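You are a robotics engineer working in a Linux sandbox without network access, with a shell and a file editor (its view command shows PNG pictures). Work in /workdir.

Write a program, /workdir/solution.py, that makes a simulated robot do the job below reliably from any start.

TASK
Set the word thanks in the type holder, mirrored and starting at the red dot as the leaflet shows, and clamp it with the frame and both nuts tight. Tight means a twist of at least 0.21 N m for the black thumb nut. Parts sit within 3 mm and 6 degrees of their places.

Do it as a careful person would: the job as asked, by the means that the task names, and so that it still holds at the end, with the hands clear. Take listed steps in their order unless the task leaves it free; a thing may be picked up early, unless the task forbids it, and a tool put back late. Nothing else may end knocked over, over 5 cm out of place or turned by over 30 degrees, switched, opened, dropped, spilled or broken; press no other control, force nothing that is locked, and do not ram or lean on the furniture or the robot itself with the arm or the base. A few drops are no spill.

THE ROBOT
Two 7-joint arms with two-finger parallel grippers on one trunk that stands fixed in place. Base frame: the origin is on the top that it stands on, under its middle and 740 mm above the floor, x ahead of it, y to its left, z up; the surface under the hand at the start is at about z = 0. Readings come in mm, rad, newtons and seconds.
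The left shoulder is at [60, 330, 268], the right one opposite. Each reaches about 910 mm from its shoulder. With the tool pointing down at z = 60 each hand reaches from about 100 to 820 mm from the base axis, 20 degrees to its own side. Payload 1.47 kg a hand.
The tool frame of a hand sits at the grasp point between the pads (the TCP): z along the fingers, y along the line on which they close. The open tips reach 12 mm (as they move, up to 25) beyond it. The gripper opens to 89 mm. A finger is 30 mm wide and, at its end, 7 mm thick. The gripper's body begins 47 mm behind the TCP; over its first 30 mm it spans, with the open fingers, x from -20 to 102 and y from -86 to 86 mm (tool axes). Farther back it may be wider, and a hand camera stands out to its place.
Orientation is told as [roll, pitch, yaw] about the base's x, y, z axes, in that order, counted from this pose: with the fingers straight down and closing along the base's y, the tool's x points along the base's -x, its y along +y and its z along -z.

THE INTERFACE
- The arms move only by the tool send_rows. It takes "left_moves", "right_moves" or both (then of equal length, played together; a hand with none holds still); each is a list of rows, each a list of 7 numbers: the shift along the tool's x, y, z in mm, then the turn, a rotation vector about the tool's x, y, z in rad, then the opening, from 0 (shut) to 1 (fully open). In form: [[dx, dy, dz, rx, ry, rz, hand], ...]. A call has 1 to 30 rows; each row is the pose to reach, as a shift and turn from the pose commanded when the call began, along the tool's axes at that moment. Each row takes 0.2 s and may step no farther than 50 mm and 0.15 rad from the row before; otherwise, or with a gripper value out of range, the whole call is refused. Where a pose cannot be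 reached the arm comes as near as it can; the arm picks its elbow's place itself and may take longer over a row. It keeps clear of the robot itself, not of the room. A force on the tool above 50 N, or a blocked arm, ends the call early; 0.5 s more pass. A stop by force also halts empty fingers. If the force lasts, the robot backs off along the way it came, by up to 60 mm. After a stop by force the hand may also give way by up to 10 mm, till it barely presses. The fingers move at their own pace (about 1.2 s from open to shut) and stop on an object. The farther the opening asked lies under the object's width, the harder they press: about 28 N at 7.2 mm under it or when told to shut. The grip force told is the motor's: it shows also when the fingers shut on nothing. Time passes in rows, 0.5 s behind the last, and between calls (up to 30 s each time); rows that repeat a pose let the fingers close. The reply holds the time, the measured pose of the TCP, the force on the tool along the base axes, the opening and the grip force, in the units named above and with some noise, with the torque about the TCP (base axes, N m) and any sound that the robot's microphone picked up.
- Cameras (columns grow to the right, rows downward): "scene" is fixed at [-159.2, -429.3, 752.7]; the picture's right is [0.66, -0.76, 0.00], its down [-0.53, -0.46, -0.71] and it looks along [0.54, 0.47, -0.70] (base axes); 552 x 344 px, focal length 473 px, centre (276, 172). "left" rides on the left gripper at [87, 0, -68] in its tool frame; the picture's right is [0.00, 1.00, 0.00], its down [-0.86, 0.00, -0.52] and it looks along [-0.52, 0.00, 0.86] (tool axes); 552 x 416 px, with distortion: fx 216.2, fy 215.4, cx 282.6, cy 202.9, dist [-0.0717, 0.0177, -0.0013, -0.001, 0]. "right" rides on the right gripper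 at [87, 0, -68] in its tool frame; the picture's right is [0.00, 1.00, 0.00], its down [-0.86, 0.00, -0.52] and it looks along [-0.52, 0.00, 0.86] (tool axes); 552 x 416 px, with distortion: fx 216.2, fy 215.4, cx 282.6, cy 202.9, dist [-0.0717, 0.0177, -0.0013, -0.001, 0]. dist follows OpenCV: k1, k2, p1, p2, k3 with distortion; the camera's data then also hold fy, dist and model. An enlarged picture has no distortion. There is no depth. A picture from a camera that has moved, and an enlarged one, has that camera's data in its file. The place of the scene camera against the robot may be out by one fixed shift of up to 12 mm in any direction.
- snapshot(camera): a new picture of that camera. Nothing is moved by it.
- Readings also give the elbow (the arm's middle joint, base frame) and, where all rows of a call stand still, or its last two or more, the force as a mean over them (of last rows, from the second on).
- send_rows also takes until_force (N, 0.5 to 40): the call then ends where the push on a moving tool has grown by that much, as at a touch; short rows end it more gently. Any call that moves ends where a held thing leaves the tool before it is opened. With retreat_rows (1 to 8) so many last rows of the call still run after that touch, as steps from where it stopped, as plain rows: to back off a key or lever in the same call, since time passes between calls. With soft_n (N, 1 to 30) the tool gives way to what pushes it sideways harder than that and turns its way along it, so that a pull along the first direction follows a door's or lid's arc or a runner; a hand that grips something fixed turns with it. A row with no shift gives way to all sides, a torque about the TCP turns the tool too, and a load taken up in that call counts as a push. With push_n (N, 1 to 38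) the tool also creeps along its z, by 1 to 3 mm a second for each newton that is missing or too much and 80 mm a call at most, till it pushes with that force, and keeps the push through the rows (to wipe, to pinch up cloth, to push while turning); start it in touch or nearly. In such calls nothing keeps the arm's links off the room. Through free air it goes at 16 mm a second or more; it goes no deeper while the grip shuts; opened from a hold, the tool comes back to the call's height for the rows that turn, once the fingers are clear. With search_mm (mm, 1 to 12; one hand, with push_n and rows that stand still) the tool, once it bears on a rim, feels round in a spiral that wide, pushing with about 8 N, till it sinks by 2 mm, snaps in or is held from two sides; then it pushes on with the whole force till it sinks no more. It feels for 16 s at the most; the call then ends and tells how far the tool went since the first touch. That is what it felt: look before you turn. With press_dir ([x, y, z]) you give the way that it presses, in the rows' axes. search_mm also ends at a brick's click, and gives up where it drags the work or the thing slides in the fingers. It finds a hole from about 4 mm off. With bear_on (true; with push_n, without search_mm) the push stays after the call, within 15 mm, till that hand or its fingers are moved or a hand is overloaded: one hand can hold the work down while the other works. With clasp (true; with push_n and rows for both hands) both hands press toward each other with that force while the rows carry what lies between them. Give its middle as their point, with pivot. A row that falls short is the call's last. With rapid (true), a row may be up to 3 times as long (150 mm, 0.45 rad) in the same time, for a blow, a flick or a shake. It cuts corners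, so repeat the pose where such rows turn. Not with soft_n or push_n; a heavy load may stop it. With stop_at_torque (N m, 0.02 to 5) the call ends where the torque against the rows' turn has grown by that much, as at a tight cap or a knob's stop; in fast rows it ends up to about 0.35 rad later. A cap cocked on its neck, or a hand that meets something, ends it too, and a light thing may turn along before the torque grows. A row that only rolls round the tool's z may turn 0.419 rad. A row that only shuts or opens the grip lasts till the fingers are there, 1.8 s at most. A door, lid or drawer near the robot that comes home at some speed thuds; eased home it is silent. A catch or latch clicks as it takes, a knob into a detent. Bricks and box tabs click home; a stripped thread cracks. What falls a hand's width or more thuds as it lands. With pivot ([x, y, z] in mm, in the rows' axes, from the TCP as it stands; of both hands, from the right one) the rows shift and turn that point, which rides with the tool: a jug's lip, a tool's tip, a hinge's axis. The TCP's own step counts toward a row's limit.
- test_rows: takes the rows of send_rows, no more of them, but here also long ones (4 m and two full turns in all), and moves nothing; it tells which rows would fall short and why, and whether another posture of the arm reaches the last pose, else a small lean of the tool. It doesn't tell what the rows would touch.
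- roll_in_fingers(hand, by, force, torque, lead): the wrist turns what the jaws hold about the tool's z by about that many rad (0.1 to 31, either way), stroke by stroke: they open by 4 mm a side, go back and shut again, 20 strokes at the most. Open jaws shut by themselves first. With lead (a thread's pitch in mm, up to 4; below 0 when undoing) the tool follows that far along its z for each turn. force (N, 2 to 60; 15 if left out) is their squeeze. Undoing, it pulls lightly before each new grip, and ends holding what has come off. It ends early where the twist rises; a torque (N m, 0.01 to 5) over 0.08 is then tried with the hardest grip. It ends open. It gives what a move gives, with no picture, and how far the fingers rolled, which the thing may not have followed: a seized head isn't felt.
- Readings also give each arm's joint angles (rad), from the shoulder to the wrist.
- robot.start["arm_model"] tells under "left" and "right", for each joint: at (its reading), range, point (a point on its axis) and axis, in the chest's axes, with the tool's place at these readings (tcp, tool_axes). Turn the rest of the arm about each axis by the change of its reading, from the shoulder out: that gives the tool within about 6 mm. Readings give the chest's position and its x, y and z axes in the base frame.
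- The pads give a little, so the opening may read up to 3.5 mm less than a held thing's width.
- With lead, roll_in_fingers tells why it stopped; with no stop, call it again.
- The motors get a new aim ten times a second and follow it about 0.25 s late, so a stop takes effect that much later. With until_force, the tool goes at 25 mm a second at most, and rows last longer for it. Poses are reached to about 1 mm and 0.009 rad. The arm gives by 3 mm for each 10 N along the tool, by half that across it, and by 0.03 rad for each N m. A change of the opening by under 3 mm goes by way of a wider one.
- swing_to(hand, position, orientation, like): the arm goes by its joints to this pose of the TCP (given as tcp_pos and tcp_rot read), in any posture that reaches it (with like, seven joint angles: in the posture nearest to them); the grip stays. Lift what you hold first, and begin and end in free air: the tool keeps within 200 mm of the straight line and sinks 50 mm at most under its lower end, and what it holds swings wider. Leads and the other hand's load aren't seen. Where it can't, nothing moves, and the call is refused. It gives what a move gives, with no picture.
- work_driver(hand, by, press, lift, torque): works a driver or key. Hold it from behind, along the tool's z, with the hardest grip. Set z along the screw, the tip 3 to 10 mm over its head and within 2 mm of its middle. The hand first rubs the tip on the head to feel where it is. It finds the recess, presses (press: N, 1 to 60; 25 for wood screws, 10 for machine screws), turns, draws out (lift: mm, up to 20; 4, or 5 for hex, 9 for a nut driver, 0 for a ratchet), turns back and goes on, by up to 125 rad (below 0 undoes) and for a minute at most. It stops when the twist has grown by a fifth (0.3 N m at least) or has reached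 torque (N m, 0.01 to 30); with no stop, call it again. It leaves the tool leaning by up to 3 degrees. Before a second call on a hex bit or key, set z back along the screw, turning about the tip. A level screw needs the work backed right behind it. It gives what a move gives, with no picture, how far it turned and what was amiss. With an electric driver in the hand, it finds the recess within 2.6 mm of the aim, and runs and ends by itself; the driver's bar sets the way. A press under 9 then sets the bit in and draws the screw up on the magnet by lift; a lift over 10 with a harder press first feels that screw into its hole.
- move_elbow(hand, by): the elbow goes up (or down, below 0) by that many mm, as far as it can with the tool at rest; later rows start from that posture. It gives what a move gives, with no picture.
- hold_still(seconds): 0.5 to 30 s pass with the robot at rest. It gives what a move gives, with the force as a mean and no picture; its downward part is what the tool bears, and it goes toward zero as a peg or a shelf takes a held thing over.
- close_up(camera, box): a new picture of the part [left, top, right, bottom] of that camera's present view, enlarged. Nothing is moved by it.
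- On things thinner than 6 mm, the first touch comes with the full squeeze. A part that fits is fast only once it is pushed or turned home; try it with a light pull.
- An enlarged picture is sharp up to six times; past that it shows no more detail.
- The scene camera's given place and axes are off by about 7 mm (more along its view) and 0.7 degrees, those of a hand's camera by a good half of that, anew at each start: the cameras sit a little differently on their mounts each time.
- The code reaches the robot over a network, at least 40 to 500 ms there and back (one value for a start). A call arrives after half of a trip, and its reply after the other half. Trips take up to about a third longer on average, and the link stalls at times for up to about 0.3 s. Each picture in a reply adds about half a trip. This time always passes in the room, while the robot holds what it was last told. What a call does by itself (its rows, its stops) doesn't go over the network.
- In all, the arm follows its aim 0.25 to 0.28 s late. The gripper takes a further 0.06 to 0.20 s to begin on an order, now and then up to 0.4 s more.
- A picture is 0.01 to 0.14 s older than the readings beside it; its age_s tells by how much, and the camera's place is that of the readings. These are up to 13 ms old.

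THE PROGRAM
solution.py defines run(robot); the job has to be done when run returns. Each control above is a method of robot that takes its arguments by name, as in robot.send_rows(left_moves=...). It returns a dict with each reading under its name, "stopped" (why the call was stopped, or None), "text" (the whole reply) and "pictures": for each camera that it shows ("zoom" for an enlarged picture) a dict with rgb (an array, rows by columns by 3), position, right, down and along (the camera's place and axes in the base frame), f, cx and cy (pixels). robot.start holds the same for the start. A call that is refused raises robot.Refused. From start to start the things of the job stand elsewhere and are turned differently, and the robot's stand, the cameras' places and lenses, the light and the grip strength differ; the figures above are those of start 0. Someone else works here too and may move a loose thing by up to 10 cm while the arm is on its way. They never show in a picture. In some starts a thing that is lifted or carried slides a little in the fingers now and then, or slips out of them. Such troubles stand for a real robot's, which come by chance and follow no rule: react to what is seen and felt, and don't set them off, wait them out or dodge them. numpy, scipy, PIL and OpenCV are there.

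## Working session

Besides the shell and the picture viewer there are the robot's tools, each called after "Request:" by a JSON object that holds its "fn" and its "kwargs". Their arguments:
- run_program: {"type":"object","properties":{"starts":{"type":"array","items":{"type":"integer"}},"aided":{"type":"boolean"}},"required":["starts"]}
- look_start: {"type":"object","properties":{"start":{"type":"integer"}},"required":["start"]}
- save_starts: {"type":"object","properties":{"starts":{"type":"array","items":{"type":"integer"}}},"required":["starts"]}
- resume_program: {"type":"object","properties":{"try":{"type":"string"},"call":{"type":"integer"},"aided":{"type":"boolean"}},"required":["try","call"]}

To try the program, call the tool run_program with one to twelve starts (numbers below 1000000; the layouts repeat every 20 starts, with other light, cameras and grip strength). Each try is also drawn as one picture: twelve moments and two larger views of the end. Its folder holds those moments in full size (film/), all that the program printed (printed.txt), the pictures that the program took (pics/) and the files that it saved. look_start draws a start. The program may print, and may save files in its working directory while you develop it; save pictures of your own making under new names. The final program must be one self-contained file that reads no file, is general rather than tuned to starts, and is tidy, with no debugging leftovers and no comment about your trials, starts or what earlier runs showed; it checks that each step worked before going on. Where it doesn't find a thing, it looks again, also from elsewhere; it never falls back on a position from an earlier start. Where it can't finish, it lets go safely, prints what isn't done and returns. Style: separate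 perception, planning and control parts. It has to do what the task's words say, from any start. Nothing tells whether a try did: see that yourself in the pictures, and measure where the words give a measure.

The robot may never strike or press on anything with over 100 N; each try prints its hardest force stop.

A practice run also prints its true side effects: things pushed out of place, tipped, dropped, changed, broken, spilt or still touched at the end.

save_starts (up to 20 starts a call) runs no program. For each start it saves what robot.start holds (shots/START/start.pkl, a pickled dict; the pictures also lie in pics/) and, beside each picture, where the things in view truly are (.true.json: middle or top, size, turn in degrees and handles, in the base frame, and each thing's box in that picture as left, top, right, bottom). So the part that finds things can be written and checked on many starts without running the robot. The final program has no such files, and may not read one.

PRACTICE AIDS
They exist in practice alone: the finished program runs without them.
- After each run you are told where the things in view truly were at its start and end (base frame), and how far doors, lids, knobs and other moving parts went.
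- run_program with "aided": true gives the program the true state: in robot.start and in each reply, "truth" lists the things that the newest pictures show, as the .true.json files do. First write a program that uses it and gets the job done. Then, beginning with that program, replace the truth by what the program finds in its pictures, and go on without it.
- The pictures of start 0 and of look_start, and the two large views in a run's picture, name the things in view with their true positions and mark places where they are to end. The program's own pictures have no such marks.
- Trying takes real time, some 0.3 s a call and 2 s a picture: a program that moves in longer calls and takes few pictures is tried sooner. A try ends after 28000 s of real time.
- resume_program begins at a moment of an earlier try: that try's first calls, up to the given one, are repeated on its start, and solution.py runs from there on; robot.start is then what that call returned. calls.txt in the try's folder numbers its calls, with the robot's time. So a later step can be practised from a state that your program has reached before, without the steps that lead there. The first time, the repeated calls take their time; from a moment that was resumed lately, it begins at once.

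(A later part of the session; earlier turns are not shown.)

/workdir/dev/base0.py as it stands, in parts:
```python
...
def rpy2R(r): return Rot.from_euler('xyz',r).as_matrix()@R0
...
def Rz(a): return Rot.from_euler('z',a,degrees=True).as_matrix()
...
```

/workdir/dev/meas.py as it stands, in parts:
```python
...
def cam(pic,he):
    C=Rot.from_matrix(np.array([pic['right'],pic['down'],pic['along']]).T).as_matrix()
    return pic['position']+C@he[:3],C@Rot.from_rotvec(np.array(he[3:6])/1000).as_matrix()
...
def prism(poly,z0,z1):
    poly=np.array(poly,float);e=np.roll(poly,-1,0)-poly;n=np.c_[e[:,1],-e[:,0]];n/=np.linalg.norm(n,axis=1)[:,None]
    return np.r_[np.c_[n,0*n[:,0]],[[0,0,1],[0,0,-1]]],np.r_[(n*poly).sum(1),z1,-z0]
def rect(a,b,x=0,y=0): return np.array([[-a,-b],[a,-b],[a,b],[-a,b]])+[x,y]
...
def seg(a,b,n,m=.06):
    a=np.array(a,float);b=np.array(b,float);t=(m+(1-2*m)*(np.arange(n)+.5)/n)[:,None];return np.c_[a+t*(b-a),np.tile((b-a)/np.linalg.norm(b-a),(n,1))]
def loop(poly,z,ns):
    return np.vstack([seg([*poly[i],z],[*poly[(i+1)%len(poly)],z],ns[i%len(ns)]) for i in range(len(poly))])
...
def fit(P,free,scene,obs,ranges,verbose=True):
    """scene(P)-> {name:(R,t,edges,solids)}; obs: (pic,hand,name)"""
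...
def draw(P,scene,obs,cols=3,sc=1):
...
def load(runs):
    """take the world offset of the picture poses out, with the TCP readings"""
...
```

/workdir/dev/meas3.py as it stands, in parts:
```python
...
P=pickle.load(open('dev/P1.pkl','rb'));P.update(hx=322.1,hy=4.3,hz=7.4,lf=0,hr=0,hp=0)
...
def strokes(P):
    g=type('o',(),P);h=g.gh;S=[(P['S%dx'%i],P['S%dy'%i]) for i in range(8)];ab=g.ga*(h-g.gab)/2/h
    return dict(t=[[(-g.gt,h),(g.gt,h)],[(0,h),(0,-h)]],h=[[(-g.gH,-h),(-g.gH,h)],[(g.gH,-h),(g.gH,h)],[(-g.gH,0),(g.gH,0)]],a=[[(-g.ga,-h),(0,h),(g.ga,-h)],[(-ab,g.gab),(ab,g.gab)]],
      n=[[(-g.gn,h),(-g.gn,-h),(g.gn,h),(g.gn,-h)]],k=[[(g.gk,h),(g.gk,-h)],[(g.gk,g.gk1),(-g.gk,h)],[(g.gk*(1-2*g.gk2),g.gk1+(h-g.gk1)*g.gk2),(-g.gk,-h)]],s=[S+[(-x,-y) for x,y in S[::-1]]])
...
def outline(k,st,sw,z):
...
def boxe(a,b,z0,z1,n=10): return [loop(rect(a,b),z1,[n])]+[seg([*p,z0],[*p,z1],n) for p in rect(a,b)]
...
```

View /workdir/dev/m.png

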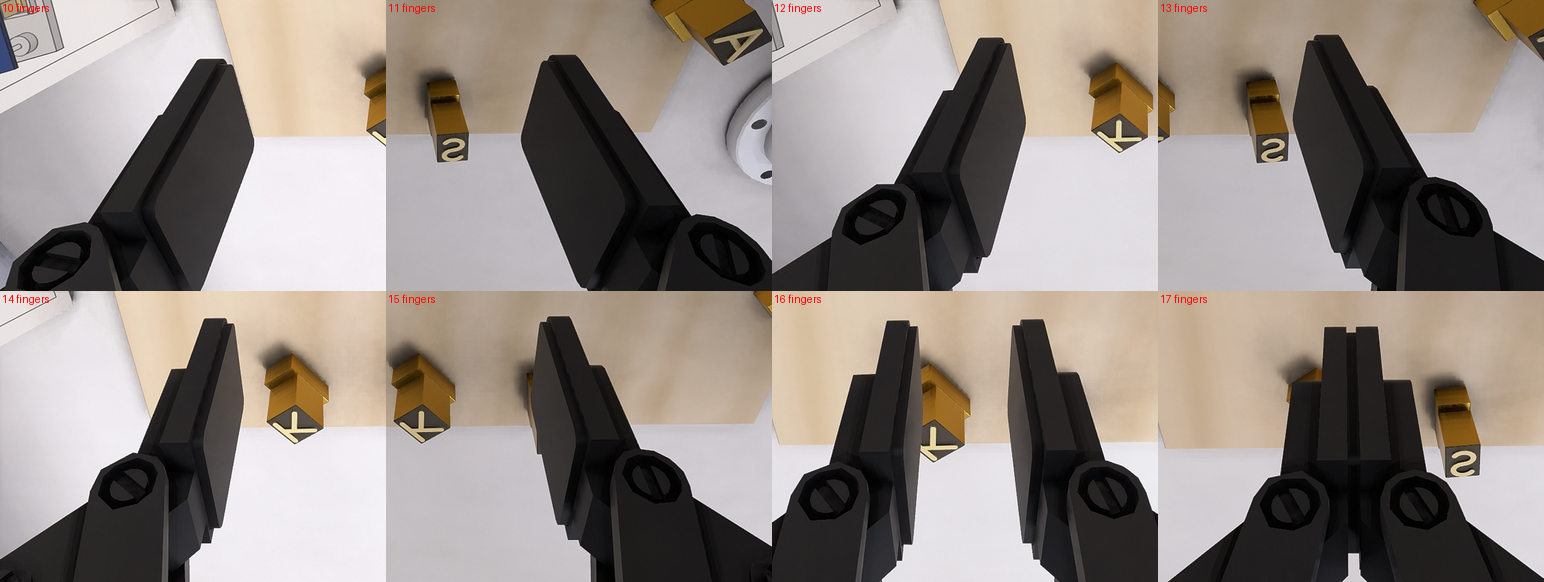

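```bash
cd /workdir; cat > dev/meas5.py <<'E'
from meas import *
import meas3
HE=pickle.load(open('dev/he.pkl','rb'));P=pickle.load(open('dev/P2.pkl','rb'));P['gt']=6.5
Mr=Rot.from_rotvec([0,.0005,0]).as_matrix()@Rot.from_matrix(CR).as_matrix();Mp=np.array([86.6,0,-68.2]);print(Mr)
obs=[];gaps={};names='abcd';i=0;KS=('x','y','z','rx','ry','rz');hk=[]
for j,(run,t) in enumerate((('runs/007_start0',(357,155.3,6.8)),('runs/007_start6',(344.9,127.2,-102)))):
    L=pickle.load(open(run+'/log.pkl','rb'));P.update({f'T{j}X':t[0],f'T{j}Y':t[1],f'T{j}A':t[2]})
    for h in('left','right'):
        c='1234'[i];i+=1;P.update({c+k:v for k,v in zip(KS,HE[run,h])});P[c+'f']=0;hk+=[c+k for k in KS]
        D=[e for e in L if e['h']==h];C=[cam(e['pic'],np.zeros(6)) for e in D]
        def res(x):
            W=Rot.from_rotvec(x[3:6]/1000).as_matrix();o=[]
            for e,(p,cc) in zip(D,C):
                R=W@cc@Mr.T;o+=[*(W@p+x[:3]-R@Mp-e['p']),*Rot.from_matrix(R@rpy2R(e['rot']).T).as_rotvec()*250]
            return np.array(o)
        x=least_squares(res,[0]*6).x;W=Rot.from_rotvec(x[3:6]/1000).as_matrix();print(x)
        for n,e in enumerate(D):
            p=e['pic']
            if e['tag']=='t':
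                p['position']=W@p['position']+x[:3]
                for k in('right','down','along'):p[k]=W@p[k]
                obs.append((p,c,f't{j}'))
            else:
                p.update(position=Mp,right=Mr[:,0],down=Mr[:,1],along=Mr[:,2]);nm=f'f{c}_{n}';gaps[nm]=e['gap'];obs.append((p,c,nm))
print(list(gaps.values()))
FP=dict(e0=24,e1=24.5,e2=23.5,e3=19.5,e4=12,g0=0,g1=0,g2=0,g3=0,g4=0,px=16,pu=7,qv=1,qx=-15,sx_=10,sv=9,su=14);P.update(FP)
def scene(P):
    g=type('o',(),P);w=P['tW']/2;S={}
    E=np.vstack([meas3.outline('t',meas3.strokes(P)['t'],g.sw,g.gz)]+meas3.boxe(w,g.bd,g.fz,g.tz)+meas3.boxe(w,g.fd,0,g.fz,6)+[loop(rect(w,g.fd),.2,[6])])
    for j in(0,1):S[f't{j}']=(Rz(P[f'T{j}A']),np.array([P[f'T{j}X'],P[f'T{j}Y'],8]),E,[prism(rect(w,g.bd),0,g.tz),prism(rect(w,g.fd),0,g.fz)])
    for nm,gap in gaps.items():
        k=int(round(gap/22.2));e=P['e%d'%k];y=gap/2+P['g%d'%k];E=[]
        for s in(-1,1):
            f=lambda x,u,v:(x,s*(y+u),e-v)
            E+=[seg(f(g.px,2.7,0),f(g.px,6.3,0),8),seg(f(g.px,g.pu,1),f(g.px,g.pu,12),12)]
            if k>0:E+=[seg(f(-11,0,g.qv),f(11,0,g.qv),15),seg(f(g.qx,0,5),f(g.qx,0,34),20)]
            if k<3:E+=[seg(f(g.sx_,[8.5,10,11.5][k],g.sv),f(g.sx_,13,g.sv),6),seg(f(g.sx_,g.su,g.sv+1),f(g.sx_,g.su,g.sv+15),12)]
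        S[nm]=(np.eye(3),np.zeros(3),np.vstack(E),[])
    return S
fo=[o for o in obs if o[2][0]=='f'];fk=[k for k in FP if k[0]!='g']
fit(P,fk,scene,fo,[3,2,2,1,.6]);fit(P,fk+['g0'],scene,fo,[.6,.4]);draw(P,scene,[fo[i] for i in(16,18,20,22,23,7)])
pickle.dump(P,open('dev/P5.pkl','wb'))
if len(sys.argv)>1:
  fit(P,fk+['g0','g1']+hk+[f'T{j}{k}' for j in(0,1) for k in'XYA'],scene,obs+fo*3,[.6,.4,.3]);pickle.dump(P,open('dev/P5.pkl','wb'))
  Q=dict(P);fit(Q,hk,scene,fo,[.4,.3]);draw(Q,scene,[fo[i] for i in(16,18,20,22,23,7)])
E
python3 dev/meas5.py | tail -n +3
```

```text
[[-0.    -0.856 -0.517]
 [ 1.    -0.    -0.   ]
 [-0.    -0.517  0.856]]
[-1.586  0.436 -0.082 -1.372  0.049 -0.026]
[ 0.98  -0.247  0.45  -1.985  0.409 -0.212]
[-0.685  1.874 -0.113  1.205 -0.372 -0.005]
[ 0.873 -0.161 -0.206  0.892 -0.488  0.267]
[88.8, 88.8, 66.7, 66.7, 44.8, 44.8, 22.2, 0.1, 88.6, 88.6, 66.4, 66.4, 44.6, 44.6, 21.9, 0.0, 88.8, 88.8, 66.7, 66.7, 44.8, 44.8, 21.8, 0.1, 89.1, 89.1, 66.7, 66.7, 44.7, 44.7, 21.9, 0.0]
2099 med 0.191 {'e0': 20.35, 'e1': 21.21, 'e2': 19.55, 'e3': 15.57, 'e4': 8.44, 'px': 17.2, 'pu': 6.27, 'qv': -2.11, 'qx': -14.02, 'sx_': 10.9, 'sv': 10.85, 'su': 12.59}
1891 med 0.132 {'e0': 21.94, 'e1': 22.82, 'e2': 21.13, 'e3': 17.1, 'e4': 9.94, 'px': 16.03, 'pu': 7.03, 'qv': -0.62, 'qx': -13.99, 'sx_': 8.01, 'sv': 9.32, 'su': 14.0, 'g0': -1.0}
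```

View /workdir/dev/m.png

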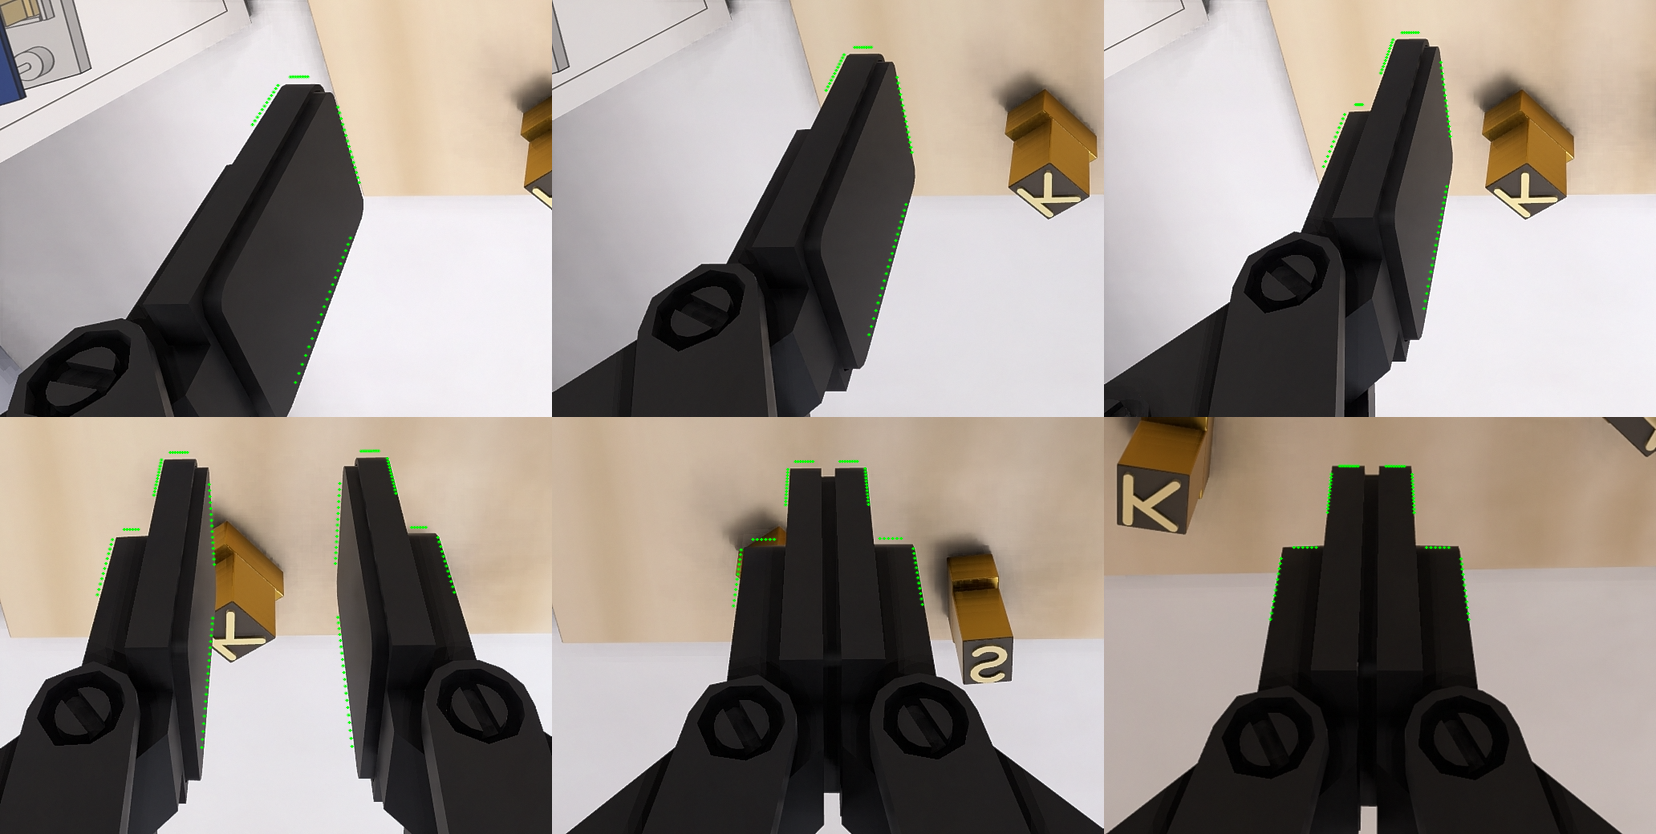

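```bash
cd /workdir; python3 - <<'E'
s=open('dev/meas5.py').read()
s=s[:s.index("fit(P,fk,scene,fo,[3")]+'''
P.update(pickle.load(open('dev/P5.pkl','rb')));P.update(qv=.5,g1=-1,g2=-1,g3=-1,g4=-1)
tk=[f'T{j}{k}' for j in(0,1) for k in'XYA']
fit(P,list(FP)+hk+tk,scene,obs+fo*2,[2,1.5,1,.6,.4,.3]);pickle.dump(P,open('dev/P6.pkl','wb'))
Q=dict(P);fit(Q,hk,scene,fo,[.4,.3]);draw(Q,scene,[fo[i] for i in(16,19,20,22,23,7)])
Q=dict(P);fit(Q,hk+tk,scene,[o for o in obs if o[2][0]=='t'],[.4,.3])
'''
open('dev/meas6.py','w').write(s)
E
python3 dev/meas6.py | tail -n 3
```

```text
12646 med 0.059 {'e0': 22.75, 'e1': 23.58, 'e2': 21.92, 'e3': 17.85, 'e4': 10.59, 'g0': -0.92, 'g1': 0.24, 'g2': 0.53, 'g3': 0.71, 'g4': 0.81, 'px': 14.93, 'pu': 6.97, 'qv': -1.27, 'qx': -15.99, 'sx_': 6.65, 'sv': 9.05, 'su': 14.09, '1x': 1.74, '1y': 4.2, '1z': 3.76, '1rx': -3.35, '1ry': 2.97, '1rz': -3.62, '2x': -3.5, '2y': 2.65, '2z': 1.65, '2rx': 2.4, '2ry': 0.15, '2rz': -0.85, '3x': -1.42, '3y': 4.4, '3z': -0.56, '3rx': -4.67, '3ry': 5.15, '3rz': 7.41, '4x': 3.24, '4y': 0.56, '4z': -4.84, '4rx': 0.68, '4ry': 0.1, '4rz': -2.42, 'T0X': 356.96, 'T0Y': 155.26, 'T0A': 7.1, 'T1X': 344.84, 'T1Y': 127.36, 'T1A': -102.0}
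2347 med 0.035 {'1x': 1.47, '1y': 4.28, '1z': 3.73, '1rx': -2.72, '1ry': 5.47, '1rz': -3.29, '2x': -3.69, '2y': 3.14, '2z': 1.57, '2rx': 6.93, '2ry': 1.65, '2rz': -1.6, '3x': -1.19, '3y': 4.64, '3z': -0.67, '3rx': -2.41, '3ry': 3.42, '3rz': 8.24, '4x': 3.25, '4y': -0.35, '4z': -4.57, '4rx': -7.4, '4ry': 0.47, '4rz': -1.16}
5653 med 0.095 {'1x': 1.89, '1y': 3.93, '1z': 3.82, '1rx': -4.58, '1ry': 2.15, '1rz': -3.97, '2x': -3.74, '2y': 2.54, '2z': 1.51, '2rx': 1.57, '2ry': 1.17, '2rz': -0.42, '3x': -1.16, '3y': 4.93, '3z': -0.32, '3rx': -1.78, '3ry': 3.89, '3rz': 6.77, '4x': 3.1, '4y': 0.5, '4z': -4.77, '4rx': 0.44, '4ry': 0.71, '4rz': -2.87, 'T0X': 356.97, 'T0Y': 155.25, 'T0A': 7.1, 'T1X': 344.8, 'T1Y': 127.38, 'T1A': -101.99}
```

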